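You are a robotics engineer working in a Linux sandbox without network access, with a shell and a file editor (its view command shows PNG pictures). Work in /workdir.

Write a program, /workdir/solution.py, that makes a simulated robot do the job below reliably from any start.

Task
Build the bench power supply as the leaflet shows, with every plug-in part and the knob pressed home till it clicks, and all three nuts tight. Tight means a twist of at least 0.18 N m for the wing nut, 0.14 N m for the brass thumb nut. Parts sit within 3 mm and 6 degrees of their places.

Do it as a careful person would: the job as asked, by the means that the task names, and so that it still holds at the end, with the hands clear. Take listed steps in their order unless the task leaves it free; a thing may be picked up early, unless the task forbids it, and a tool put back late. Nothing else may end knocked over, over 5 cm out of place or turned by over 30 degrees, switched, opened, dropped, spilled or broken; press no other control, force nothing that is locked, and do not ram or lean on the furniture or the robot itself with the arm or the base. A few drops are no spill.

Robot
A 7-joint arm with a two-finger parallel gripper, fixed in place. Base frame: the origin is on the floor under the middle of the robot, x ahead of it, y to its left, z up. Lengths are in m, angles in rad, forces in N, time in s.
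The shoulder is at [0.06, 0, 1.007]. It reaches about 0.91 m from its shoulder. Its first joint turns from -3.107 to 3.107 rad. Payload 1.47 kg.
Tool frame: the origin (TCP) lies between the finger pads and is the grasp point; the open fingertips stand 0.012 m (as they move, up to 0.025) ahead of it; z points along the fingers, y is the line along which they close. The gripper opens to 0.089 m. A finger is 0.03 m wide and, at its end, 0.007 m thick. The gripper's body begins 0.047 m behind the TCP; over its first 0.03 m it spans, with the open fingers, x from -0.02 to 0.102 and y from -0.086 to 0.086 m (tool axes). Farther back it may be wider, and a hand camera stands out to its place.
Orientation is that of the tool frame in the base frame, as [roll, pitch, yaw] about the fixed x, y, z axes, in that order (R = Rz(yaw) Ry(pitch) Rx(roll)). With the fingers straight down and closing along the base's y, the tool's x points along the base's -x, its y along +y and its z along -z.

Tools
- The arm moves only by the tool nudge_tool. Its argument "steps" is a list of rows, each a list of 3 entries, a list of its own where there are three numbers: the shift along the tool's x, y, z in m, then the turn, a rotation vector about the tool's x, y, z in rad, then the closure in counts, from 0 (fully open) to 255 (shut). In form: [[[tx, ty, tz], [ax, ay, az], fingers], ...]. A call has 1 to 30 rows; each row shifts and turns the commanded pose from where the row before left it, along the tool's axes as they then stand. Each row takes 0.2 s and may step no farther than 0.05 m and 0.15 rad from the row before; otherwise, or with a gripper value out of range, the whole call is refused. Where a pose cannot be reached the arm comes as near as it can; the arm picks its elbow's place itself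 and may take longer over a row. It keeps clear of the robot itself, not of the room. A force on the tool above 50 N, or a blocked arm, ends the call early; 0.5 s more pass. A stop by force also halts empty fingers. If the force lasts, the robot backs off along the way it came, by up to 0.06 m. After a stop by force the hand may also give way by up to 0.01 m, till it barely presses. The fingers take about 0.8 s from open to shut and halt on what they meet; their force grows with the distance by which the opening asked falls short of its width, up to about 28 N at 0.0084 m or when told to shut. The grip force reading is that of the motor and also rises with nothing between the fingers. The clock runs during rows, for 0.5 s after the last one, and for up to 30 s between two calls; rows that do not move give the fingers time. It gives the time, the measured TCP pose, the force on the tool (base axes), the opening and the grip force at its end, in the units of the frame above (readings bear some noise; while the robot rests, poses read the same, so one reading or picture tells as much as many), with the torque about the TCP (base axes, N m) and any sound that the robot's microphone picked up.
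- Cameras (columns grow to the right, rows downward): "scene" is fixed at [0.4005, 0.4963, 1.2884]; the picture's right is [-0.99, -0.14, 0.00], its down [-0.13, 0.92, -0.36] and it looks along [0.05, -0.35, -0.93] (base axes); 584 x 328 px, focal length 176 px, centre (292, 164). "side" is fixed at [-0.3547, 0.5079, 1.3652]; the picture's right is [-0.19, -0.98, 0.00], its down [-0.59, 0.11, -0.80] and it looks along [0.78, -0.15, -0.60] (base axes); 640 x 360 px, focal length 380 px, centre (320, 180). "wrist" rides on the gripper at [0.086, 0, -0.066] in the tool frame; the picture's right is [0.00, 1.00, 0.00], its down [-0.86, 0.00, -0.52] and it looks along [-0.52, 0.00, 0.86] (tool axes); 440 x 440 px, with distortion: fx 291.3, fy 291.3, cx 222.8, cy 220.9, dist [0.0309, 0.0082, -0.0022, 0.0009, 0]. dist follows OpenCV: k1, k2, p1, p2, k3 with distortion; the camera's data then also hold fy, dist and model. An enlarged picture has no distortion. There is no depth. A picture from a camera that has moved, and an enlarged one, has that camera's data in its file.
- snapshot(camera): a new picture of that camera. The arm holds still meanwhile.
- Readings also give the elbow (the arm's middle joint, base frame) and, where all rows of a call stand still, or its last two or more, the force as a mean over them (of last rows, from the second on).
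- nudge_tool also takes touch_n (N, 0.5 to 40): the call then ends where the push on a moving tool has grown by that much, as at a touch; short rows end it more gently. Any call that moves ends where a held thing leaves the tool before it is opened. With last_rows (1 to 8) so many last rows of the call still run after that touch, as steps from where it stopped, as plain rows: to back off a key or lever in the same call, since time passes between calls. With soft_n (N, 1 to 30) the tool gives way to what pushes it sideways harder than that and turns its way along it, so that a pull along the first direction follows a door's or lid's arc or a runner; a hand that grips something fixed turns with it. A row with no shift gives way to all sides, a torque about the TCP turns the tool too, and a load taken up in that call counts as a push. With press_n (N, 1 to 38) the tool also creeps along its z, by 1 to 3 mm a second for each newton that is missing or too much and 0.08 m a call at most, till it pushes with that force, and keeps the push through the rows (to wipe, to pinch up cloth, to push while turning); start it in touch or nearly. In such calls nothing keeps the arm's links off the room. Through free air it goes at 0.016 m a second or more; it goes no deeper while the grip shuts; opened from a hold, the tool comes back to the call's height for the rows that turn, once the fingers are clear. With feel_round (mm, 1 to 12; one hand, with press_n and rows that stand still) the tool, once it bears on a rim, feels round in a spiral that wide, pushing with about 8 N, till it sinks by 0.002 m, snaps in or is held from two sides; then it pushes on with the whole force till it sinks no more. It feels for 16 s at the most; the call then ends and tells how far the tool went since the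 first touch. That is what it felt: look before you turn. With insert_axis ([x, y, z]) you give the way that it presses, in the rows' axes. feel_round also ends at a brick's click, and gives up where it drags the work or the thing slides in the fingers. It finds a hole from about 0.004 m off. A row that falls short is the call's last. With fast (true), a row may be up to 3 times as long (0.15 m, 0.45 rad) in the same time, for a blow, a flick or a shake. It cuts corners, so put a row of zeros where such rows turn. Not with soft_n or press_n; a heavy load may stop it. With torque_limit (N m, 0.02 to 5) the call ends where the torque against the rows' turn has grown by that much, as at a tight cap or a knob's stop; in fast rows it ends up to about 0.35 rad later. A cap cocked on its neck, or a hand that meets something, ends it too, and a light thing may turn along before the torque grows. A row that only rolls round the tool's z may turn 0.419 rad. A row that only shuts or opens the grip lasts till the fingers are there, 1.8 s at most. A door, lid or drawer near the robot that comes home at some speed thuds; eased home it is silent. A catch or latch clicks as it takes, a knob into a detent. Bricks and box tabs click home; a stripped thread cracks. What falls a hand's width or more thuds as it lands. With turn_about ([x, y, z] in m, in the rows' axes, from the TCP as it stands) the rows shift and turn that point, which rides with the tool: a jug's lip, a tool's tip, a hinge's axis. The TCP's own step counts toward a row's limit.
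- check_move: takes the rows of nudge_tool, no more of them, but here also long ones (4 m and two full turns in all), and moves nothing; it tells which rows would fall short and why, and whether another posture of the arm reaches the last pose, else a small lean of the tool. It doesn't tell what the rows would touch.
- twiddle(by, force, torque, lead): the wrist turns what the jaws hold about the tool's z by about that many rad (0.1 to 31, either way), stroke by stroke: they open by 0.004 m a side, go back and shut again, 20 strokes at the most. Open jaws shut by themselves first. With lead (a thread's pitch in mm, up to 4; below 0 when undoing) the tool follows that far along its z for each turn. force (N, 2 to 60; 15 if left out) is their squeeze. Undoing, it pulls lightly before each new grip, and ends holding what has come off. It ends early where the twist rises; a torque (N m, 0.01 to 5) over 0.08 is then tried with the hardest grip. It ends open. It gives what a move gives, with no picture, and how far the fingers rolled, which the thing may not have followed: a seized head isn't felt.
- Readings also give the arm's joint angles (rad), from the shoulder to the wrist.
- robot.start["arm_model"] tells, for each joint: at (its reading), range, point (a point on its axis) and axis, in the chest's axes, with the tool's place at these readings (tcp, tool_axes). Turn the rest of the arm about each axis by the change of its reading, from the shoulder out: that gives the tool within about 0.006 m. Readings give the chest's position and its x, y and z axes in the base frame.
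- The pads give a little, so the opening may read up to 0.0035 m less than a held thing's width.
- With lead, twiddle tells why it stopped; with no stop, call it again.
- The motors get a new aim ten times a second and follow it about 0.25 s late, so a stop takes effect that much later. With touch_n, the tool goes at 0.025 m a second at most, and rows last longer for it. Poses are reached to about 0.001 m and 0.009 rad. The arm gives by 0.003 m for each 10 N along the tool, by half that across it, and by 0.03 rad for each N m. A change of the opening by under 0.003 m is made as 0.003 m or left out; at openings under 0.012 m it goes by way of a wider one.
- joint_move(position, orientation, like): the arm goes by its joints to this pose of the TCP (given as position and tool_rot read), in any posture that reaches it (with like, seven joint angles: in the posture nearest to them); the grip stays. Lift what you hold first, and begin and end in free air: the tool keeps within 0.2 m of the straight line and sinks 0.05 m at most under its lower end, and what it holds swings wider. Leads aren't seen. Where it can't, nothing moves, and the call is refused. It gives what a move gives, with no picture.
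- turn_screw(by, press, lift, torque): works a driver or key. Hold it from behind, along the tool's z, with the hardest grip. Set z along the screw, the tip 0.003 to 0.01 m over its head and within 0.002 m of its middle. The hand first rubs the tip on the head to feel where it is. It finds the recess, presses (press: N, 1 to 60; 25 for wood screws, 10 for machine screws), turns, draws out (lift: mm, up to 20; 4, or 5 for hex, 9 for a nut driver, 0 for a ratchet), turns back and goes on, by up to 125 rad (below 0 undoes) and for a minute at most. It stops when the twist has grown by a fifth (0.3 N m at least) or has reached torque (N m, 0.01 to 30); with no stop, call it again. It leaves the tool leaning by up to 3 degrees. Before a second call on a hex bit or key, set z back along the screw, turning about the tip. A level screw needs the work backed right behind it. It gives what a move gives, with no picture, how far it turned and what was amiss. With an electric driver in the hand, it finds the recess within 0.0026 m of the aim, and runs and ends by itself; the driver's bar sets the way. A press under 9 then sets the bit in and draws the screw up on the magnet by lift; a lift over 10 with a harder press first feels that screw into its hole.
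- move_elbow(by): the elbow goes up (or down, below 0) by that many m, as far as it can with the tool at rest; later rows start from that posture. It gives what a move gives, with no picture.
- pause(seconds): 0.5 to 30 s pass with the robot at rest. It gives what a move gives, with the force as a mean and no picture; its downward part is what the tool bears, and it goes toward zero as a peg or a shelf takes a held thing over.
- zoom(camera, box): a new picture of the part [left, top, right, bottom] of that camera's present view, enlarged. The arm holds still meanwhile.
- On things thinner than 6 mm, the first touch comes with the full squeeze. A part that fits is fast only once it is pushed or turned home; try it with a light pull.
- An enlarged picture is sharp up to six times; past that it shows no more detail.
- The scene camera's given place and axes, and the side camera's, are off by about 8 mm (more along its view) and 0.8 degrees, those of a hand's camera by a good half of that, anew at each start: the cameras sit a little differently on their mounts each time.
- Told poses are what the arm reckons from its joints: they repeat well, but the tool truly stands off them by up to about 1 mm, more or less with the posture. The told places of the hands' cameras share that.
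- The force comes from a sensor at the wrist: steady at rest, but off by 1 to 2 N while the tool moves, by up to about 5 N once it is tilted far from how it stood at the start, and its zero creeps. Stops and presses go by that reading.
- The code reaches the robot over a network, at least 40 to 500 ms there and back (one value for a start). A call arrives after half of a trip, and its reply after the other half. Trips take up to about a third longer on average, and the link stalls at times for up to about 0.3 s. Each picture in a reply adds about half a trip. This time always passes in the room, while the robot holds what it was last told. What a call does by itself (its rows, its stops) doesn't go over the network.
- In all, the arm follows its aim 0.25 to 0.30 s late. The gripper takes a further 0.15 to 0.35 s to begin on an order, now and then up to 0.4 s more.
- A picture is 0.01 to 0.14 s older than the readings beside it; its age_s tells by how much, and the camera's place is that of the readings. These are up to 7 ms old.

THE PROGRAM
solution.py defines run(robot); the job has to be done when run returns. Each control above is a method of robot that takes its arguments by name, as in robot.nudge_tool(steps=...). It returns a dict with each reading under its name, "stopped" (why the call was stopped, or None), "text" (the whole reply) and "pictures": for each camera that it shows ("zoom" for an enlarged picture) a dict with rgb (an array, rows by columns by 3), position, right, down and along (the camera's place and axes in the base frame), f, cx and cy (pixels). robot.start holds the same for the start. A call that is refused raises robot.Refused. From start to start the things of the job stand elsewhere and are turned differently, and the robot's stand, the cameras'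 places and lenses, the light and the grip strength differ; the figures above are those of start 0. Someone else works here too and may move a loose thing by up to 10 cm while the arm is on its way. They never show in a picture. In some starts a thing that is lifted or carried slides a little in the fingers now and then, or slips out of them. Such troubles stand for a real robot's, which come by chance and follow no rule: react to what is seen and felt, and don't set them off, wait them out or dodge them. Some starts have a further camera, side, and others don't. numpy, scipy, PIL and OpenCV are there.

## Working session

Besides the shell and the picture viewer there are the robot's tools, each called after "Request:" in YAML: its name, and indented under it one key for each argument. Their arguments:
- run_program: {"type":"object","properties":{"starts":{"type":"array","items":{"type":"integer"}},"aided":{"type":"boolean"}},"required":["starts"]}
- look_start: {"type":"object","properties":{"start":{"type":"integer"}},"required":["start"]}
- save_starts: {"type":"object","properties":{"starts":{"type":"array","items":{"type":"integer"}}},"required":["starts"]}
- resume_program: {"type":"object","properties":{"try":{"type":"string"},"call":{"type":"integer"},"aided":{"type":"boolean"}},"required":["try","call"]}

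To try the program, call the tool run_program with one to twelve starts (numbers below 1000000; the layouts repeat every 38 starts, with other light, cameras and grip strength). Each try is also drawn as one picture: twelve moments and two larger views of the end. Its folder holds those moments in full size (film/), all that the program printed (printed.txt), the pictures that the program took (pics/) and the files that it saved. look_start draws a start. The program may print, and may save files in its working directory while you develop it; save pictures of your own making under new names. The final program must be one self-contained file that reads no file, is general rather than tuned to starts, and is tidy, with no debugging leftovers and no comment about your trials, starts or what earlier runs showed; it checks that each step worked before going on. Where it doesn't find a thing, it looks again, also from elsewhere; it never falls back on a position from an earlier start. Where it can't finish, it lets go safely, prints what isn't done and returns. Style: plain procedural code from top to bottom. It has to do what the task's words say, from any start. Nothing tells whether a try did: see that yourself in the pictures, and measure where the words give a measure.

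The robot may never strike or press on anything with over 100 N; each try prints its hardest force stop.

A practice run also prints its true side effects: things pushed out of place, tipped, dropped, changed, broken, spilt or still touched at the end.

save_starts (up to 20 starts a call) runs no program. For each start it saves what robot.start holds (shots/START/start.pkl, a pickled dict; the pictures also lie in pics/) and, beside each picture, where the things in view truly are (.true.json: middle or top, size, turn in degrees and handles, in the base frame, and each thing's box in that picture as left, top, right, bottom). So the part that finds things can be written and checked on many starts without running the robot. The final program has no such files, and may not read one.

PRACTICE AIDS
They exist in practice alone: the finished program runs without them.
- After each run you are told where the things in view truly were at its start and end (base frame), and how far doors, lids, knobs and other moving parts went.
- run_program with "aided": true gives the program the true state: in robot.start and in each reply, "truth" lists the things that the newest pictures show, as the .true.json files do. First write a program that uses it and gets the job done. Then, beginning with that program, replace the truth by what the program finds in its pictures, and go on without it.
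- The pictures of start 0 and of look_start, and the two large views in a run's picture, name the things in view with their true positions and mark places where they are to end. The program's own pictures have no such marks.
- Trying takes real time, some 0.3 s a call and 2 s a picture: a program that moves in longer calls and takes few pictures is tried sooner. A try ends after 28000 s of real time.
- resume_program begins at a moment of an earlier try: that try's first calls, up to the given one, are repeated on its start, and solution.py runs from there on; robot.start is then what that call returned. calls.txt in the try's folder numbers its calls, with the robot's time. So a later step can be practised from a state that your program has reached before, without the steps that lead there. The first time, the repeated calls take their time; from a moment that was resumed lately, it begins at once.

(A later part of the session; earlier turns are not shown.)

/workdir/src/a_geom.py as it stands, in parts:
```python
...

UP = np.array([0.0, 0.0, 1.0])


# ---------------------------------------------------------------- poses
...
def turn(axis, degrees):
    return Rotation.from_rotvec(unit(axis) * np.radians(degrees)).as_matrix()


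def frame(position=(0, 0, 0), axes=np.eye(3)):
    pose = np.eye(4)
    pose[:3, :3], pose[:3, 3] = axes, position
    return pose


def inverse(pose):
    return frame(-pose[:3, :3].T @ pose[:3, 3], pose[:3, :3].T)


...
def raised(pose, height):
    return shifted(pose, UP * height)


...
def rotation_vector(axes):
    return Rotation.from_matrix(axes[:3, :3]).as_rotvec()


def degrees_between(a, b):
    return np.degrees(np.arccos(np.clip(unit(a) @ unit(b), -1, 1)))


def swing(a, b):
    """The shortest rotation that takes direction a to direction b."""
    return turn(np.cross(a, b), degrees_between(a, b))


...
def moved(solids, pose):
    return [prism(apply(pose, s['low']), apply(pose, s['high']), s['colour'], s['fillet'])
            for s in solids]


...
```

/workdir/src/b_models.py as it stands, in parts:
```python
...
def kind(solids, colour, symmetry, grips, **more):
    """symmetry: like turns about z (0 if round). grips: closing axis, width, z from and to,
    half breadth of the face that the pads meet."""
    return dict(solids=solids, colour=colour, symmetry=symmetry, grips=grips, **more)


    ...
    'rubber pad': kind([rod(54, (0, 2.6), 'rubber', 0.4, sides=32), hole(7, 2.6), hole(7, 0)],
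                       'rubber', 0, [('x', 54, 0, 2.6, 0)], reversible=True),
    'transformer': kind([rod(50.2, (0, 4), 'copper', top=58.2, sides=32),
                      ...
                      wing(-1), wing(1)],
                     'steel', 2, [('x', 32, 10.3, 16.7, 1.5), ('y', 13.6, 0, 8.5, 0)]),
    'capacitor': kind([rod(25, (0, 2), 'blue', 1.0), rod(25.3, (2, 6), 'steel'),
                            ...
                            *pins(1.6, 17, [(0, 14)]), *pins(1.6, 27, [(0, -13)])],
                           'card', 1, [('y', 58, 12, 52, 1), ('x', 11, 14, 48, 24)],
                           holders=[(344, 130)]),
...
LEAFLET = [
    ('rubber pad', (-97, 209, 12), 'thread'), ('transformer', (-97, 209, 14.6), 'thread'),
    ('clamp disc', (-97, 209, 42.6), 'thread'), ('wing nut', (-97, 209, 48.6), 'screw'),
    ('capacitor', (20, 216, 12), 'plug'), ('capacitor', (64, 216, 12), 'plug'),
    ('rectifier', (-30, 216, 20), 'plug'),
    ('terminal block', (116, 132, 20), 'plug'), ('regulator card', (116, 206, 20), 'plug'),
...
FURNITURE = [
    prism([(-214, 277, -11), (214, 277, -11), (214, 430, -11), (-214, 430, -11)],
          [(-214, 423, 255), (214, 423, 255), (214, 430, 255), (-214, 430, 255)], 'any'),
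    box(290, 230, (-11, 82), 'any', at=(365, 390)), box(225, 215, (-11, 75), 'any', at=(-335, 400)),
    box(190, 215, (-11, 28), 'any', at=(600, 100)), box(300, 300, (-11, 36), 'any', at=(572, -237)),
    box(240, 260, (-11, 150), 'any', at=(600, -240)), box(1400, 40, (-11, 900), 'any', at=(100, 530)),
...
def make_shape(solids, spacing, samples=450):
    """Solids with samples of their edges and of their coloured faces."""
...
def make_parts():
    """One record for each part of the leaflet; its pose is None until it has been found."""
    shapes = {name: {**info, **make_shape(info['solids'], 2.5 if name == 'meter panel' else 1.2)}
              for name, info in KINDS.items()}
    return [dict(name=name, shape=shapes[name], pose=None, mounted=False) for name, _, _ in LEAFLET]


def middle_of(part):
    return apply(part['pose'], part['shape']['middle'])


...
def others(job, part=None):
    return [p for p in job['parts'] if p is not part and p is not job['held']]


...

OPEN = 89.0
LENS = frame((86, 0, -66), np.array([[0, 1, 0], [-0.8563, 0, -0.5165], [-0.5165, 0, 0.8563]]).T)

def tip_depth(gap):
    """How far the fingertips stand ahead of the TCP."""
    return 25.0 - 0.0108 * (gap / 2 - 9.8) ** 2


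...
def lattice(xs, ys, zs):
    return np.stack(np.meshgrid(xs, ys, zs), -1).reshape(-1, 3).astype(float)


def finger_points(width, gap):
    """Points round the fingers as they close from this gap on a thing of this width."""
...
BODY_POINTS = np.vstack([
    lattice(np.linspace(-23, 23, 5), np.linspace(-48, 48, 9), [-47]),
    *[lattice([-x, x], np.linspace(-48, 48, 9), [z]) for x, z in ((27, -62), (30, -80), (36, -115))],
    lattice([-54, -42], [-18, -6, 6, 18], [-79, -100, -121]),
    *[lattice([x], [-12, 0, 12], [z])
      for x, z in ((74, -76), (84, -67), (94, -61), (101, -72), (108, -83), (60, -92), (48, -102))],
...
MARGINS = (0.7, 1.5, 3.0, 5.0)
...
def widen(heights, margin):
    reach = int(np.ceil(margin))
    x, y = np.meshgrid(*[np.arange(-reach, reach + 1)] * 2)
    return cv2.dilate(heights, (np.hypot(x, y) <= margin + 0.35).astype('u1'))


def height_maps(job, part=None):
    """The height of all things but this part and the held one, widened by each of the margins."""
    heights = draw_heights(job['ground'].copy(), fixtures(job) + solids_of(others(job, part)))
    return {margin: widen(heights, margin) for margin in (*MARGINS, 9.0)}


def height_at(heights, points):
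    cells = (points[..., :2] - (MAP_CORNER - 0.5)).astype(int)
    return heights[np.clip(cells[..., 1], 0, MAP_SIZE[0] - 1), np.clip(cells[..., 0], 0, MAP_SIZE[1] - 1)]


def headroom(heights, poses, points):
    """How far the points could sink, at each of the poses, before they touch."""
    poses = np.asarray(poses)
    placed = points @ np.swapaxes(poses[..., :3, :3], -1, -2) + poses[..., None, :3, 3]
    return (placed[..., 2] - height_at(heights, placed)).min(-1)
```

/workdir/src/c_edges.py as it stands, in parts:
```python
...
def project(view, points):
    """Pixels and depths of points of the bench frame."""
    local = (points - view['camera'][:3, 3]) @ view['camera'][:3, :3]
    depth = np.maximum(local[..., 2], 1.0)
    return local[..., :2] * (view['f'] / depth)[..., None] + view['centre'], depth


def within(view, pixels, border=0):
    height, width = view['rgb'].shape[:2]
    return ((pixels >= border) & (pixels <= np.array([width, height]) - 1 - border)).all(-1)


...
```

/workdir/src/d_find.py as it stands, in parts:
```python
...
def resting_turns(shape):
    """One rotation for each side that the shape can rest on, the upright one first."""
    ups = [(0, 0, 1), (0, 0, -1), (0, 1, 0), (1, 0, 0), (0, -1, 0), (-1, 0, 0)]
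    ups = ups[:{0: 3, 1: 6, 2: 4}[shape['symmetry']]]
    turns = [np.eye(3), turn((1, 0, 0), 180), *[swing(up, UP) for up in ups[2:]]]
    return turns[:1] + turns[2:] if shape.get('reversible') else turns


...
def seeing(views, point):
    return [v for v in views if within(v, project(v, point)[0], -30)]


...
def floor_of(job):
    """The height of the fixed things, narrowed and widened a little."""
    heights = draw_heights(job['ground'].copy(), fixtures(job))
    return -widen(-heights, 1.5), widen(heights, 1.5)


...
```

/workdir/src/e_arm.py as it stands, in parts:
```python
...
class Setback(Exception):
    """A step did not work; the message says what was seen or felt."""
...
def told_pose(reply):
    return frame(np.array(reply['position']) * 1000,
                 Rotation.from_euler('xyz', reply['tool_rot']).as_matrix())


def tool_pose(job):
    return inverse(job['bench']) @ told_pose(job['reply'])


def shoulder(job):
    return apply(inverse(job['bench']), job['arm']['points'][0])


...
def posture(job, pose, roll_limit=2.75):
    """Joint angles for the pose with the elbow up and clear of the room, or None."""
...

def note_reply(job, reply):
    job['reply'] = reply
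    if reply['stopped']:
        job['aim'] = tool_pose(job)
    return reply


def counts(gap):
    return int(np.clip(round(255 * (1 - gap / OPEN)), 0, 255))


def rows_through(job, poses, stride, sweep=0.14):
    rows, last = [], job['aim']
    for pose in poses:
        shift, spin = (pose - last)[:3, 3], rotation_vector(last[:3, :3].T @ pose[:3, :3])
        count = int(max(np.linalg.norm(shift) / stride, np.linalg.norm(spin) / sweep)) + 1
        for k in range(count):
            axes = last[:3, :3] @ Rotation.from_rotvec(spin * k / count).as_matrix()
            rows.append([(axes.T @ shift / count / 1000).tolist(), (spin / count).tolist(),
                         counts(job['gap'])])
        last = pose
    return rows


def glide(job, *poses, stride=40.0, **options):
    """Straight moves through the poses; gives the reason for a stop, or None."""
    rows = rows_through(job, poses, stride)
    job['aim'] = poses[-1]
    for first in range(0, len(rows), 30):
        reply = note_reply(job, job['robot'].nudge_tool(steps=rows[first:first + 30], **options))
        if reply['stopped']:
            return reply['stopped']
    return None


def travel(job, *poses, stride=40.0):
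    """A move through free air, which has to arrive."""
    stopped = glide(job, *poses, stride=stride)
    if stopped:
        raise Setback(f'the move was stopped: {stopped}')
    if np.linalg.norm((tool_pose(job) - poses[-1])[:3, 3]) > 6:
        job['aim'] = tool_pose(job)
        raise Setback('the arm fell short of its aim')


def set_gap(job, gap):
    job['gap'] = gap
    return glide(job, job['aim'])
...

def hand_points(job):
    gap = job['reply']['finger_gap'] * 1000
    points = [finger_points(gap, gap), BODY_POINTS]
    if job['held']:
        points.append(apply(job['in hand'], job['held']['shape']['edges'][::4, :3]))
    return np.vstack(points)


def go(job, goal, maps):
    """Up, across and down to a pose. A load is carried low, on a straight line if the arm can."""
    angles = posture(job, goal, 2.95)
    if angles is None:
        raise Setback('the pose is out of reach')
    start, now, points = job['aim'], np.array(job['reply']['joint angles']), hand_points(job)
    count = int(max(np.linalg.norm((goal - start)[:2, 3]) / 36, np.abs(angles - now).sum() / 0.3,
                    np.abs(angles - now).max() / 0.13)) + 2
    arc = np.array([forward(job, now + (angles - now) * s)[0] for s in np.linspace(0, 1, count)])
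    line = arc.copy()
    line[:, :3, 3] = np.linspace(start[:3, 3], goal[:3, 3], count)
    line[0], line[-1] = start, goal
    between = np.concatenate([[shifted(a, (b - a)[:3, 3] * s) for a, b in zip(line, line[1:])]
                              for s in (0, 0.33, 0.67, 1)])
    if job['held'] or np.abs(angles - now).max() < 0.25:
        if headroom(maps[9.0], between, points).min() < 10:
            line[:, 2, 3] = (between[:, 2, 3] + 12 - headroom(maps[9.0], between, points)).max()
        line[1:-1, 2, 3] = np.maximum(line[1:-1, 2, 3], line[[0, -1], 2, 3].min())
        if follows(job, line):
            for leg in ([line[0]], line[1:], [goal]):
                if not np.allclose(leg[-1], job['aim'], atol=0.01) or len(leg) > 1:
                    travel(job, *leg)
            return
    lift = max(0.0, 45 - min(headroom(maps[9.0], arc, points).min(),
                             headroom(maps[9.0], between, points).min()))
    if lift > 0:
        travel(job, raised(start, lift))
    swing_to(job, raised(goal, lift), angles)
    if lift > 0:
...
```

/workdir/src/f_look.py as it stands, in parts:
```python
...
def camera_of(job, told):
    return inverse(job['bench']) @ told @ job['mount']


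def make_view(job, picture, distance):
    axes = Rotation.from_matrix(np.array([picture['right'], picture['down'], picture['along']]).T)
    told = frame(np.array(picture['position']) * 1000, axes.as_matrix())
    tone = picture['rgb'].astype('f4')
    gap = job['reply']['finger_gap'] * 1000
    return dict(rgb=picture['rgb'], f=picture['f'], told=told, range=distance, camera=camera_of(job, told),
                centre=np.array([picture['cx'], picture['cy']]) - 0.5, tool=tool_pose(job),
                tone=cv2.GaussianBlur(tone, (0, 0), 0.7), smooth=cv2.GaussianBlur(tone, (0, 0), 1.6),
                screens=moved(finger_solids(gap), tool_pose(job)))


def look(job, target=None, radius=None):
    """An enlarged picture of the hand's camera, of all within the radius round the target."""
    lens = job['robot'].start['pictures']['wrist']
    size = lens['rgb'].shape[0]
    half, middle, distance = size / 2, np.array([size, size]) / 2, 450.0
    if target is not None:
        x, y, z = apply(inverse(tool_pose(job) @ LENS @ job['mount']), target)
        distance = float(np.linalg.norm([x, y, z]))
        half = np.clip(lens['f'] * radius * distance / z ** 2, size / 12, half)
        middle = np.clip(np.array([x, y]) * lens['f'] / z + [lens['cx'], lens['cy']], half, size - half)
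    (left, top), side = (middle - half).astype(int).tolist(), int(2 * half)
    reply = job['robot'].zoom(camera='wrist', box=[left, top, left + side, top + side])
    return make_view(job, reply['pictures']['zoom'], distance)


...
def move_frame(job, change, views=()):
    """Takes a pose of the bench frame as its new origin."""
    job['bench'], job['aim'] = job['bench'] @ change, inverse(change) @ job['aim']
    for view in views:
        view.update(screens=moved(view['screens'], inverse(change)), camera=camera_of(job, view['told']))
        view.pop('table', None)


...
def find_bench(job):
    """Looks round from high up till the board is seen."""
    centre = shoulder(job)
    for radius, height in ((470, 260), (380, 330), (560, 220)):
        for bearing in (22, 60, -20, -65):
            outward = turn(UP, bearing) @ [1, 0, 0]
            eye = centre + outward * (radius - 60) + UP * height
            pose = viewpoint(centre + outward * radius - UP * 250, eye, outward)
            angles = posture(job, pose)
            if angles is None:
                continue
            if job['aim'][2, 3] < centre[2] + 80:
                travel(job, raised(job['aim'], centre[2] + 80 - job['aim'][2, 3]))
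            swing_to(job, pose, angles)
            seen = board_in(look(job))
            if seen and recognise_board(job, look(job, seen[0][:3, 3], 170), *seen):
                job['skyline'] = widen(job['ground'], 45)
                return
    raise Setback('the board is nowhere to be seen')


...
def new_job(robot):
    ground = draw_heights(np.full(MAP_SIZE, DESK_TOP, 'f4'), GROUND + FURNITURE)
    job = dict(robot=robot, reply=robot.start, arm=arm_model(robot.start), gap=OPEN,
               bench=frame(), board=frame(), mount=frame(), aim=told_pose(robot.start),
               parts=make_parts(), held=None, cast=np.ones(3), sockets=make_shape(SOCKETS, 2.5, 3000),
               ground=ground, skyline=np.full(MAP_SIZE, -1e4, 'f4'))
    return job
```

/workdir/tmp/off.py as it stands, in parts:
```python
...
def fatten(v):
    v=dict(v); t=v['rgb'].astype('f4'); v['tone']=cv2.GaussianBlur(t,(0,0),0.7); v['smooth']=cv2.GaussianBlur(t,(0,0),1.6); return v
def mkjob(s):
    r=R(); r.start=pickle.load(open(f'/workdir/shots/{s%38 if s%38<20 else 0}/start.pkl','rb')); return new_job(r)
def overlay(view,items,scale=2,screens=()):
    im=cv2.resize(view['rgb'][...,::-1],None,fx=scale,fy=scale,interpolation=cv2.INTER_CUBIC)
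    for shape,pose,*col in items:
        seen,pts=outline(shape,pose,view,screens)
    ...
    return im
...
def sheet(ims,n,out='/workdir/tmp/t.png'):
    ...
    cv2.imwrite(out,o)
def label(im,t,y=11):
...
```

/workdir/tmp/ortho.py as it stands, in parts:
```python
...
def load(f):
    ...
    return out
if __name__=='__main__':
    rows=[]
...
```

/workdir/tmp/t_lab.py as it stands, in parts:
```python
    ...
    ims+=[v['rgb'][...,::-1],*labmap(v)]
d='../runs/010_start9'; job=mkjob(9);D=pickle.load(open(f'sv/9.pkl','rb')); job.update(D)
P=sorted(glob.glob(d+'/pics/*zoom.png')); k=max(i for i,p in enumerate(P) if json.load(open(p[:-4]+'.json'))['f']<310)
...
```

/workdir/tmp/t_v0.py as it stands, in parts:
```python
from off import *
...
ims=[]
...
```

View /workdir/tmp/t.png

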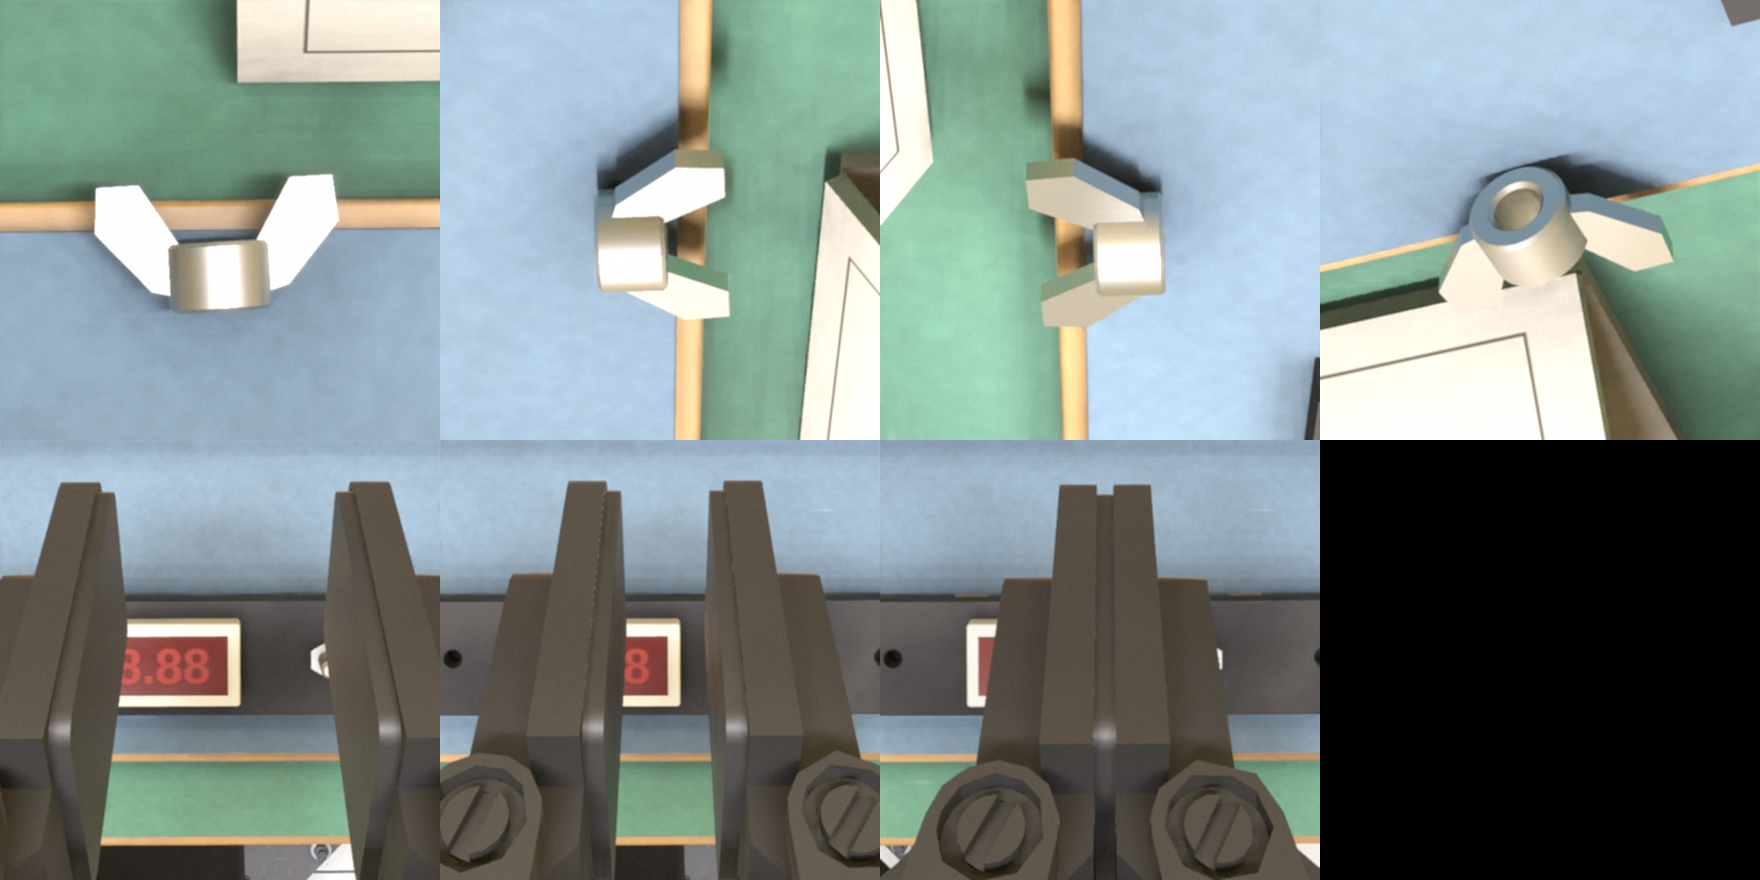

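```bash
cd /workdir/tmp && sed -i 's/^V=list(V.values()).*/V=[v for l in V.values() for v in l]; print(V[0].keys())/; s/^print(type.*//' t_v0.py && python t_v0.py
```

```text
dict_keys(['rgb', 'f', 'cx', 'cy', 'R', 'c'])Traceback (most recent call last):
  File "/workdir/tmp/t_v0.py", line 9, in <module>
    c,d=project(v,t); h=r*v['f']/d
        ~~~~~~~^^^^^
  File "/workdir/solution.py", line 446, in project
    local = (points - view['camera'][:3, 3]) @ view['camera'][:3, :3]
                      ~~~~^^^^^^^^^^
KeyError: 'camera'
```

```bash
cd /workdir/tmp && sed -n 1,14p dims.py | cut -c1-220; sed -i 's/; print(V\[0\].keys())/; V=[dict(rgb=v["rgb"],f=v["f"],centre=np.array([v["cx"],v["cy"]])-0.5,camera=frame(v["c"],v["R"])) for v in V]/' t_v0.py && python t_v0.py
```

```text
import pickle,sys
exec(open('src/a_geom.py').read()); exec(open('src/c_edges.py').read())
V=pickle.load(open('tmp/V0.pkl','rb'))
def mk(v):
    t=v['rgb'].astype('f4')
    return dict(rgb=v['rgb'],f=v['f'],centre=np.array([v['cx'],v['cy']])-0.5,camera=frame(v['c'],v['R']),tone=cv2.GaussianBlur(t,(0,0),0.7),smooth=cv2.GaussianBlur(t,(0,0),1.6),screens=[])
def shp(sol,sp=1.0): return dict(solids=sol,edges=edge_samples(sol,sp))
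def draw(shape,pose,v,sz=440):
    im=cv2.resize(v['rgb'][:,:,::-1],(sz,sz),interpolation=cv2.INTER_CUBIC).copy(); s=sz/440
    seen,p=outline(shape,pose,v)
    for q in project(v,apply(pose,p))[0]: cv2.circle(im,(int((q[0]+.5)*s*16-8),int((q[1]+.5)*s*16-8)),14,(255,0,255),-1,cv2.LINE_AA,4)
    return im[::-1,::-1]
def fitdims(build,d,pose,views,fixed=(),reaches=(2,1.5,1,.7,.5,.4,.4),sp=1.0,upright=False):
    keys=[k for k in d if k not in fixed]
```

View /workdir/tmp/t.png

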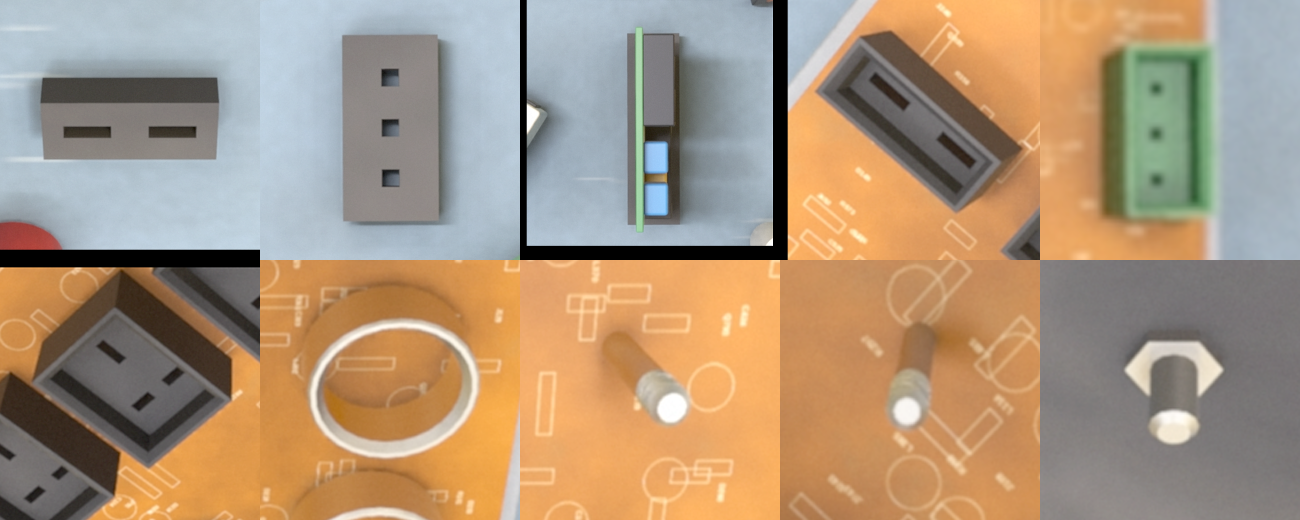

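```bash
cd /workdir && python - <<'E'
import re
p='src/b_models.py'; s=open(p).read()
s=s.replace("""    \"\"\"symmetry: like turns about z (0 if round). grips: closing axis, width, z from and to,
    half breadth of the face that the pads meet.\"\"\"""","""    \"\"\"symmetry: like turns about z (0 if round). grips: closing axis, width, z from and to,
    half breadth of the face that the pads meet, and its x and y if it is off the middle.\"\"\"""")
s=s.replace("[('y', 58, 12, 52, 1), ('x', 11, 14, 48, 24)]","[('x', 11, 14, 48, 16, 1.3, 8), ('y', 60, 0, 10, 5)]")
s=s.replace("""'steel', 2, [('x', 32, 10.3, 16.7, 1.5), ('y', 13.6, 0, 8.5, 0)]),""","""'steel', 2, [('x', 32, 10.3, 16.7, 4.5), ('y', 13.6, 0, 8.5, 0)], spins=True),""")
s=s.replace("""    return dict(solids=solids, colour=colour, symmetry=symmetry, grips=grips, **more)""","""    return dict(dict(solids=solids, colour=colour, symmetry=symmetry, grips=grips, holders=[],
                     spins=symmetry == 0, reversible=False, squeeze=OPEN), **more)""")
s=s.replace("""[('x', 54, 0, 2.6, 0)], reversible=True)""","""[('x', 54, 0, 2.6, 0)], reversible=True, squeeze=4.0)""")
s=s.replace("OPEN = 89.0\n","")
s=s.replace("""    return [dict(name=name, shape=shapes[name], pose=None, mounted=False) for name, _, _ in LEAFLET]""","""    return [dict(name=name, shape=shapes[name], seat=frame(seat), fixing=fixing, pose=None, placed=False,
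                 done=False) for name, seat, fixing in LEAFLET]""")
open(p,'w').write(s)
p='src/a_geom.py'; s=open(p).read()
s=s.replace("UP = np.array([0.0, 0.0, 1.0])\n","UP = np.array([0.0, 0.0, 1.0])\nOPEN = 89.0\n")
open(p,'w').write(s)
p='src/d_find.py'; s=open(p).read()
s=s.replace("shape.get('reversible')","shape['reversible']")
open(p,'w').write(s)

p='src/e_arm.py'; s=open(p).read()
a=s.index("def note_reply"); b=s.index("def hand_points")
s=s[:a]+'''def counts(gap):
    return int(np.clip(round(255 * (1 - gap / OPEN)), 0, 255))


def rows_through(job, poses, stride, sweep=0.14):
    rows, last = [], tool_pose(job)
    for pose in poses:
        shift, spin = (pose - last)[:3, 3], rotation_vector(last[:3, :3].T @ pose[:3, :3])
        count = int(max(np.linalg.norm(shift) / stride, np.linalg.norm(spin) / sweep)) + 1
        for k in range(count):
            axes = last[:3, :3] @ Rotation.from_rotvec(spin * k / count).as_matrix()
            rows.append([(axes.T @ shift / count / 1000).tolist(), (spin / count).tolist(),
                         counts(job['gap'])])
        last = pose
    return rows


def nudge(job, rows, **options):
    """Runs the rows; gives the reason for a stop, or None."""
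    for first in range(0, len(rows), 30):
        job['reply'] = job['robot'].nudge_tool(steps=rows[first:first + 30], **options)
        if job['reply']['stopped']:
            break
    return job['reply']['stopped']


def still(job, count=1):
    return [[[0, 0, 0], [0, 0, 0], counts(job['gap'])]] * count


def travel(job, *poses, stride=40.0):
    """Straight moves through free air, which have to arrive."""
    stopped = nudge(job, rows_through(job, poses, stride))
    if stopped:
        raise Setback(f'the move was stopped: {stopped}')
    if np.linalg.norm((tool_pose(job) - poses[-1])[:3, 3]) > 8:
        raise Setback('the arm fell short of its aim')


def set_gap(job, gap):
    """Opens or shuts the fingers; gives the opening that they come to."""
    job['gap'] = gap
    nudge(job, still(job, 2))
    return job['reply']['finger_gap'] * 1000


def swing_to(job, pose, angles):
    """A move by the joints, high over the bench."""
    told = job['bench'] @ pose
    try:
        job['reply'] = job['robot'].joint_move(
            position=(told[:3, 3] / 1000).tolist(), like=angles.tolist(),
            orientation=Rotation.from_matrix(told[:3, :3]).as_euler('xyz').tolist())
    except job['robot'].Refused as refusal:
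        raise Setback(f'no way to the pose: {refusal}') from None
    if job['reply']['stopped']:
        raise Setback(f'the move was stopped: {job["reply"]["stopped"]}')


'''+s[b:]
s=s.replace("start, now, points = job['aim'],","start, now, points = tool_pose(job),")
s=s.replace("""                if not np.allclose(leg[-1], job['aim'], atol=0.01) or len(leg) > 1:""","""                if len(leg) > 1 or abs((leg[0] - tool_pose(job))[2, 3]) > 2:""")
open(p,'w').write(s)

p='src/f_look.py'; s=open(p).read()
s=s.replace("""    job['bench'], job['aim'] = job['bench'] @ change, inverse(change) @ job['aim']
""","""    job['bench'] = job['bench'] @ change
""")
s=s.replace("""        view.update(screens=moved(view['screens'], inverse(change)), camera=camera_of(job, view['told']))
""","""        view.update(screens=moved(view['screens'], inverse(change)), camera=camera_of(job, view['told']))
""")
s=s.replace("""            if job['aim'][2, 3] < centre[2] + 80:
                travel(job, raised(job['aim'], centre[2] + 80 - job['aim'][2, 3]))
""","""            lift = centre[2] + 80 - tool_pose(job)[2, 3]
            if lift > 0:
                travel(job, raised(tool_pose(job), lift))
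""")
s=s.replace("mount=frame(), aim=told_pose(robot.start),","mount=frame(), lens=robot.start['pictures']['wrist'],")
s=s.replace("    lens = job['robot'].start['pictures']['wrist']\n","    lens = job['lens']\n")
s=s.replace(""", tool=tool_pose(job),
""",""",
""")
s=s.replace("""    reply = job['robot'].zoom(camera='wrist', box=[left, top, left + side, top + side])
    return make_view(job, reply['pictures']['zoom'], distance)""","""    reply = job['robot'].zoom(camera='wrist', box=[left, top, left + side, top + side])
    job['reply'] = {**job['reply'], **reply}
    return make_view(job, reply['pictures']['zoom'], distance)""")
open(p,'w').write(s)
E
cat > src/g_plan.py <<'E'


# ---------------------------------------------------------------- choosing a move
# A move is one grasp that takes a part from where it is to a goal; risks add up, 0.1 is small.

LEANS = (-60, -52, -45, -37, -30, 30, 37, 45, 52, 60)
SLACKS = np.array([3.5, 1.8])
HOVER = 95.0


def spun(shape, pose):
    """The poses, turned about the part's axis, that are as good as this one."""
    step = 15 if shape['spins'] else 360 // shape['symmetry']
    return [pose @ frame(axes=turn(UP, angle)) for angle in range(0, 360, step)]


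def rest_of(part):
    """The axis of the part that points up, and the like poses of the part that have it so."""
    shape, pose = part['shape'], part['pose']
    flip = frame(shape['middle'], turn((0, 1, 0), 180)) @ frame(-shape['middle'])
    if shape['reversible'] and pose[2, 2] < 0:
        pose = pose @ flip
    if shape['spins'] and abs(pose[2, 2]) < 0.7:
        pose = pose @ frame(axes=turn(UP, -np.degrees(np.arctan2(pose[2, 0], pose[2, 1]))))
    side = np.abs(pose[2, :3]).argmax()
    up = np.eye(3)[side] * np.sign(pose[2, side])
    if side == 2:
        return up, spun(shape, pose) if shape['symmetry'] == 0 else [pose]
    return up, [pose, pose @ flip] if shape['reversible'] else [pose]


def grasps(shape, up, leans):
    """For each orientation of the hand: the width, tool poses in the part's frame, their risks."""
    for number, (axis, width, low, high, breadth, *at) in enumerate(shape['grips']):
        closing = np.eye(3)['xyz'.index(axis)]
        centre = np.r_[at or (0, 0), (low + high) / 2]
        extent = np.array([breadth, breadth, (high - low) / 2]) * (1 - closing)
        face = lattice(*[np.linspace(-e, e, 25)[1::2] if e else [0] for e in extent])
        size = 2 * np.linalg.norm(extent)
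        for lean in leans if abs(closing @ up) < 0.5 else ():
            ahead = turn(closing, lean) @ -up
            for side in (closing, -closing):
                axes = np.array([np.cross(side, ahead), side, ahead]).T
                local, reach = face @ axes, np.abs(ahead) @ extent
                tips = lattice(np.arange(-18, 19, 3), [0], np.arange(-reach, reach + 4, 1 + reach / 20))
                inset = np.minimum(14.5 - np.abs(local[:, 0] - tips[:, :1]), tips[:, 2:] - 1 - local[:, 2])
                hold = size * np.clip(inset / 1.5, 0, 1).mean(1) ** (1 / np.count_nonzero(extent))
                risks = (np.exp(-hold / min(4.5, size / 4)) + 0.01 * number
                         + (2e-4 if lean else 1e-3) * tips[:, 0] ** 2)
                places = tips - UP * tip_depth(width)
                behind = ((shape['corners'] - centre) @ ahead).min() - places[:, 2]
                good = (risks < 0.6) & (behind > -42)
                if good.any():
                    yield width, np.array([frame(centre + axes @ p, axes) for p in places[good]]), risks[good]


def crowding(maps, poses, width, slack):
    """The risk, at each tool pose, that the hand meets something."""
    fingers, shape, poses = finger_points(width, width + 2 * slack), poses.shape[:-2], poses.reshape(-1, 4, 4)
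    room = headroom(maps[MARGINS[0]], poses, fingers[fingers[:, 2] > fingers[:, 2].max() - 0.1][::3])
    for heights, points in ((maps[9.0], BODY_POINTS), (maps[MARGINS[0]], fingers)):
        room[room > 0] = headroom(heights, poses[room > 0], points)
    free = room > 0
    if free.any():
        room[free] = np.max([np.minimum(m, 2 * headroom(maps[m], poses[free], fingers)) for m in MARGINS], 0)
    return np.where(room > 0.5, np.exp(-np.abs(room) / 0.8) + 0.035 * (SLACKS[0] - slack), np.inf).reshape(shape)


def reachable(job, tool, known):
    """Whether the arm reaches the pose and a place above it; known keeps the answers."""
    key = (*np.round(tool[:3, :3].ravel() * 20), *np.round(tool[:3, 3] / 25))
    if key not in known:
        known[key] = all(posture(job, raised(tool, h)) is not None for h in (0, HOVER))
    return known[key]


def moves_to(job, part, maps, goals):
    """The moves to any of the goals (pose, risk, drop and purpose of each), the least risky first."""
    shape, (up, starts) = part['shape'], rest_of(part)
    ends = np.array([raised(goal['pose'], goal['drop']) for goal in goals])
    upset = ends[:, 2, :3] @ up < 0.7
    normal = starts[0][:3, :3] @ up
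    way_in = [frame(normal * h) for h in ((0, 7, 15, 25) if normal[2] < 0.995 else (0,))]
    hand, options = tool_pose(job)[:3, :3], []
    for width, tools, risks in grasps(shape, up, (0,) * (not upset.all()) + LEANS * int(upset.any())):
        usable = np.flatnonzero((ends[:, 2, :3] @ tools[0][:3, 2] < -0.47) & (upset == (tools[0][:3, 2] @ up > -0.99)))
        taking = np.array(starts)[:, None] @ tools
        first = np.array([np.max([crowding(maps, way @ taking, width, slack) for way in way_in], 0)
                          for slack in SLACKS])
        open_to = np.flatnonzero(np.isfinite(first).any((0, 1)))
        if len(usable) and len(open_to):
            leaving = ends[usable, None] @ tools[open_to]
            last = np.array([crowding(maps, leaving, width, slack) for slack in SLACKS])
            total = (first.min(0)[:, None, open_to] + last.min(0) + risks[open_to])
            for i, j in np.argwhere(np.isfinite(total).any(2)):
                k, goal = total[i, j].argmin(), goals[usable[j]]
                tool = taking[i, open_to[k]]
                turning = sum(3 - np.trace(tool[:3, :3].T @ other) for other in (hand, hand, leaving[j, k, :3, :3]))
                options.append(dict(
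                    goal, part=part, width=width, normal=normal, tool=tool, end=leaving[j, k],
                    pose=goal['pose'] @ inverse(starts[i]) @ part['pose'],
                    risk=total[i, j, k] + goal['risk'] + 0.002 * turning,
                    gaps=width + 2 * SLACKS[[first[:, i, open_to[k]].argmin(), last[:, j, k].argmin()]]))
    known = {}
    return (move for move in sorted(options, key=lambda m: m['risk'])
            if reachable(job, move['tool'], known) and reachable(job, move['end'], known))


def free_spots(job, part, maps, count=4):
    """Places on the bare plate, clear of other things and handy for the arm, with their room."""
    heights = maps[MARGINS[0]]
    room = np.minimum(cv2.distanceTransform((heights < 0.5).astype('u1'), cv2.DIST_L2, 5),
                      2 * cv2.distanceTransform((heights > -0.5).astype('u1'), cv2.DIST_L2, 5))
    places = lattice(np.arange(-390, 390, 6), np.arange(-40, 260, 6), [0])
    room = height_at(room, places)
    reach = np.linalg.norm((places - shoulder(job))[:, :2], axis=1)
    worth = (np.minimum(room, 55) - 0.03 * np.linalg.norm(places - middle_of(part), axis=1)
             - 0.2 * np.maximum(np.abs(reach - 500) - 130, 0))
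    spots = []
    for _ in range(count):
        best = worth.argmax()
        spots.append((places[best], room[best]))
        worth[np.linalg.norm(places - places[best], axis=1) < 70] = -np.inf
    return spots


def resting_goals(job, part, maps, rests, purpose, risk):
    """Goals on the bare plate, with the part turned by one of the rests."""
    shape, goals = part['shape'], []
    for rest in rests:
        points = (shape['corners'] - shape['middle']) @ rest.T
        radius, height = np.linalg.norm(points[:, :2], axis=1).max(), np.ptp(points[:, 2])
        drops = (0.0, 3.0) if height < 0.9 * 2 * radius else (0.0,)
        for place, room in free_spots(job, part, maps):
            outward = np.degrees(np.arctan2(*(place - shoulder(job))[1::-1]))
            goals += [dict(pose=frame(place - UP * points[:, 2].min(), turn(UP, outward + yaw) @ rest)
                           @ frame(-shape['middle']), drop=drop, purpose=purpose,
                           risk=risk + 0.01 * drop + np.exp((radius + 4 - room) / 5))
                      for yaw in range(0, 360, 45) for drop in drops if room > radius + 4]
    return goals


def forward_goals(job, part, maps):
    """Lists of goals that bring the part nearer to being mounted, the most direct first."""
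    shape, up = part['shape'], rest_of(part)[0]
    seats = [dict(pose=pose, drop=drop, purpose='mount', risk=0.012 * drop + 0.1 * (up[2] < 0.5))
             for pose in spun(shape, part['seat']) for drop in (0.0, 2.0, 4.0)]
    if up[2] > 0.5:
        return [seats]
    if up[2] < -0.5:
        return [resting_goals(job, part, maps, resting_turns(shape)[2:4], 'turn', 0.0)]
    holders = [dict(pose=pose, drop=drop, purpose='hold', risk=0.12 + 0.012 * drop)
               for x, y in shape['holders'] for pose in spun(shape, frame((x, y, 8))) for drop in (0.0, 2.0)
               if headroom(maps[3.0], pose, shape['body']) > -0.5]
    if shape['holders']:
        return [seats + holders]
    stands = resting_goals(job, part, maps, [np.eye(3)], 'turn', 0.0)
    return [stands, seats] if part['fixing'] == 'screw' else [stands]


def forward_move(job, part, maps):
    best = dict(risk=np.inf)
    for goals in forward_goals(job, part, maps):
        if goals and best['risk'] > 0.15:
            best = min(best, next(moves_to(job, part, maps, goals), best), key=lambda m: m['risk'])
    return best


def shifting_moves(job, part, maps):
    """Moves that put the part on a free spot with the same side up."""
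    goals = resting_goals(job, part, maps, [swing(rest_of(part)[0] + 1e-9, UP)], 'shift', 0.1)
    return moves_to(job, part, maps, goals) if goals else ()


def choose_move(job, part):
    """The next move for a part: onward, else to a better spot, else one that clears its way."""
    maps = height_maps(job, part)
    best, tried = forward_move(job, part, maps), []
    for move in shifting_moves(job, part, maps) if best['risk'] > 0.3 else ():
        if move['risk'] + 0.1 > best['risk'] or best['risk'] < 0.3 or len(tried) > 5:
            break
        if not any(np.allclose(move['pose'], pose, atol=0.3) for pose in tried):
            tried.append(move['pose'])
            after = forward_move(job, dict(part, pose=move['pose']), maps)['risk']
            best = min(best, dict(move, risk=move['risk'] + after / 2), key=lambda m: m['risk'])
    neighbours = sorted((p for p in others(job, part) if p['pose'] is not None and not p['placed']),
                        key=lambda p: np.linalg.norm(middle_of(p) - middle_of(part)) - p['shape']['radius'])
    for other in neighbours[:3] if best['risk'] > 0.5 else ():
        for move in shifting_moves(job, other, height_maps(job, other)):
            trial = dict(job, parts=[dict(p, pose=move['pose']) if p is other else p for p in job['parts']])
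            maps = height_maps(trial, part)
            after = min(forward_move(trial, part, maps)['risk'],
                        next(iter(shifting_moves(trial, part, maps)), best)['risk'] + 0.1)
            best = min(best, dict(move, risk=move['risk'] + after), key=lambda m: m['risk'])
            break
    if not np.isfinite(best['risk']):
        raise Setback('there is no room to take hold of it')
    return best
E
./build.sh z_survey; cd tmp; cat > t_plan.py <<'E'
from off import *
def lean(t): 
    return '%d%s'%(degrees_between(t[:3,2],-UP), '' if t[2,2]>-1+0.02 and False else ('h' if t[2,0]>0.05 else 'l' if t[2,0]<-0.05 else ''))
for s in map(int,sys.argv[1:]):
    job=mkjob(s); D=pickle.load(open(f'sv/{s}.pkl','rb')); job.update(D); job['floor']=floor_of(job); job['skyline']=widen(job['ground'],45)
    P=pickle.load(open(f'sv/{s}_poses.pkl','rb'))
    for p,q in zip(job['parts'],P):
        p['pose']=q if q is not None else frame((0,0,10))
        a,b=[headroom(f,p['pose'],p['shape']['hull']) for f in job['floor']]
        if abs(a-b)<0.3 and abs(a)<4 and 'card' not in p['name']: p['pose']=raised(p['pose'],-a)
        if p['name'] in('rubber pad','clamp disc'): p['pose'][2,3]=10
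    t=time.process_time(); print('start',s)
    for p in job['parts']:
        o=[]
        for k in range(5):
            t1=time.process_time()
            try: m=choose_move(job,p)
            except Setback as e: o.append('FAIL'); break
            o.append('%s%s %.2f [%s>%s w%d d%d s%s %.0fs]'%(m['purpose'],'' if m['part'] is p else ':'+m['part']['name'],m['risk'],lean(m['tool']),lean(m['end']),m['width'],m['drop'],''.join('%d'%x for x in (m['gaps']-m['width'])/2),time.process_time()-t1))
            m['part']['pose']=m['pose']
            if m['purpose']=='mount': break
        p['pose']=p['seat']; p['placed']=True
        print('  %-8s'%p['name'][:8],' | '.join(o),flush=True)
    print(time.process_time()-t)
E
OMP_NUM_THREADS=1 python t_plan.py 0
```

```text
start 0
  rubber p mount 0.08 [0>0 w54 d4 s33 1s]
  transfor mount 0.02 [0>0 w58 d0 s33 4s]
  clamp di mount 0.08 [0>0 w48 d4 s33 1s]
  wing nut FAIL
  capacito turn 0.04 [45h>45l w25 d0 s33 1s] | mount 0.01 [0>0 w25 d0 s33 5s]
  capacito turn 0.03 [29l>60h w25 d0 s33 1s] | mount 0.01 [0>0 w25 d0 s33 4s]
  rectifie turn 0.03 [29l>59h w28 d0 s33 4s] | mount 0.01 [0>0 w28 d0 s33 1s]
  terminal hold 0.23 [52h>37l w31 d0 s33 0s] | mount 0.02 [0>0 w13 d0 s33 0s]
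  regulato mount 0.02 [0>0 w11 d0 s33 0s]
  purple r FAIL
  white re shift 0.14 [0>0 w28 d0 s33 7s] | turn 0.03 [29l>60h w28 d0 s33 1s] | mount 0.03 [0>0 w28 d0 s33 0s]
  orange r shift 0.12 [0>0 w28 d0 s33 8s] | turn 0.02 [36h>53l w28 d0 s33 3s] | mount 0.01 [0>0 w28 d0 s33 0s]
  yellow f hold 0.26 [51l>37h w29 d0 s33 0s] | mount 0.01 [0>0 w10 d0 s33 0s]
  red fuse hold 0.28 [45h>45l w29 d0 s33 0s] | mount 0.01 [0>0 w10 d0 s33 0s]
  spacer   mount 0.01 [0>0 w14 d0 s33 6s]
  spacer   mount 0.01 [0>0 w14 d0 s33 6s]
  meter pa mount 0.01 [0>0 w40 d0 s33 0s]
  knob     mount 0.06 [0>0 w22 d0 s33 2s]
  thumb nu mount 0.13 [0>0 w20 d0 s33 1s]
  thumb nu mount 0.06 [6l>0 w20 d0 s33 3s]
84.563697452
```

```bash
cd /workdir/tmp && cat > t_see.py <<'E'
from off import *
s=0
job=mkjob(s); D=pickle.load(open(f'sv/{s}.pkl','rb')); job.update(D); V=[fatten(v) for v in D['V']]
F=make_shape(FURNITURE[:3],4.0)
ims=[]
for t in ((-213,259,7),(260,250,10)):
    t=np.array(t,float)
    for v in seeing(V,t):
        if within(v,project(v,t)[0],20): ims.append(overlay(v,[(F,frame())],1))
sheet(ims,4)
P=pickle.load(open(f'sv/{s}_poses.pkl','rb')); print(P[3],P[9])
E
python t_see.py
```

```text
[[  -1.     -0.     -0.06 -213.08]
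 [  -0.06   -0.      1.    250.97]
 [  -0.      1.      0.      7.33]
 [   0.      0.      0.      1.  ]] [[ -0.    -0.13   0.99 246.43]
 [ -0.    -0.99  -0.13 252.1 ]
 [  1.    -0.     0.    10.15]
 [  0.     0.     0.     1.  ]]
```

View /workdir/tmp/t.png

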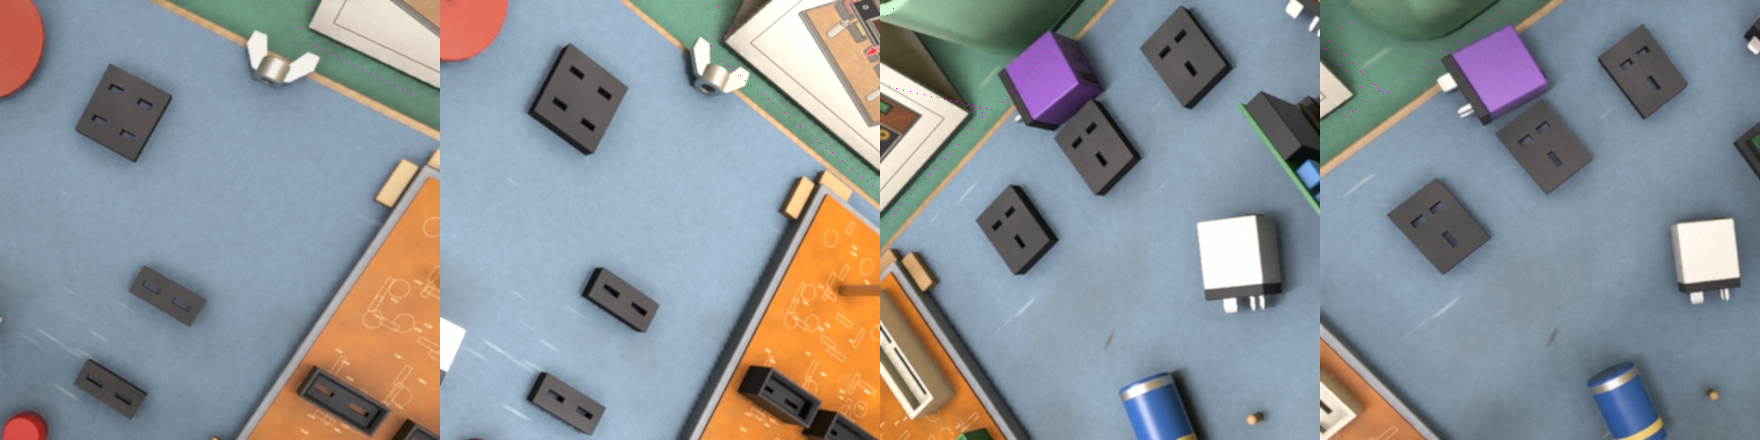

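```bash
cd /workdir/tmp && cat > t_sweep.py <<'E'
from off import *
def ortho(views,x0,x1,y0,y1,z,k=2):
    xs,ys=np.arange(x0,x1,1/k),np.arange(y1,y0,-1/k); g=lattice(xs,ys,[z]); out=np.zeros((len(ys)*len(xs),3),'u1')
    for v in views:
        p=project(v,g)[0]; ok=within(v,p,1); im=cv2.remap(v['rgb'],p.reshape(len(ys),len(xs),2).astype('f4'),None,cv2.INTER_LINEAR).reshape(-1,3); out[ok]=im[ok]
    im=out.reshape(len(ys),len(xs),3)[...,::-1].copy()
    for y in range(int(np.ceil(y0/20))*20,y1,20): cv2.line(im,(0,int((y1-y)*k)),(im.shape[1],int((y1-y)*k)),(255,0,255),1); label(im,str(y),int((y1-y)*k))
    for x in range(int(np.ceil(x0/40))*40,x1,40): cv2.line(im,(int((x-x0)*k),0),(int((x-x0)*k),im.shape[0]),(255,0,255),1); cv2.putText(im,str(x),(int((x-x0)*k),10),0,0.38,(0,255,255),1)
    return im
if __name__=='__main__':
    ims=[]
    job=mkjob(0)
    for path,x0,x1 in (('010_start4',190,530),('010_start9',190,530),('010_start4',-480,-140),('010_start9',-480,-140)):
        D=pickle.load(open(f'../runs/{path}/survey.pkl','rb')); job.update(bench=D['bench'],mount=D['mount'])
        V=D['V']['right' if x0>0 else 'left']
        for half in (V[:4],V[4:]): ims.append(ortho(half,x0,x1,230,330,70))
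    sheet(ims,2)
E
python t_sweep.py; ls ../runs/010_start4/pics | head -50 | tr '\n' ' '
```

```text
000_scene.json 000_scene.png 000_side.json 000_side.png 000_wrist.json 000_wrist.png 004_zoom.json 004_zoom.png 006_zoom.json 006_zoom.png 007_zoom.json 007_zoom.png 010_zoom.json 010_zoom.png 012_zoom.json 012_zoom.png 014_zoom.json 014_zoom.png 017_zoom.json 017_zoom.png 019_zoom.json 019_zoom.png 021_zoom.json 021_zoom.png 024_zoom.json 024_zoom.png 025_zoom.json 025_zoom.png 026_zoom.json 026_zoom.png 027_zoom.json 027_zoom.png 030_zoom.json 030_zoom.png 031_zoom.json 031_zoom.png 032_zoom.json 032_zoom.png 033_zoom.json 033_zoom.png 036_zoom.json 036_zoom.png 037_zoom.json 037_zoom.png 038_zoom.json 038_zoom.png 039_zoom.json 039_zoom.png 041_zoom.json 041_zoom.png 
```

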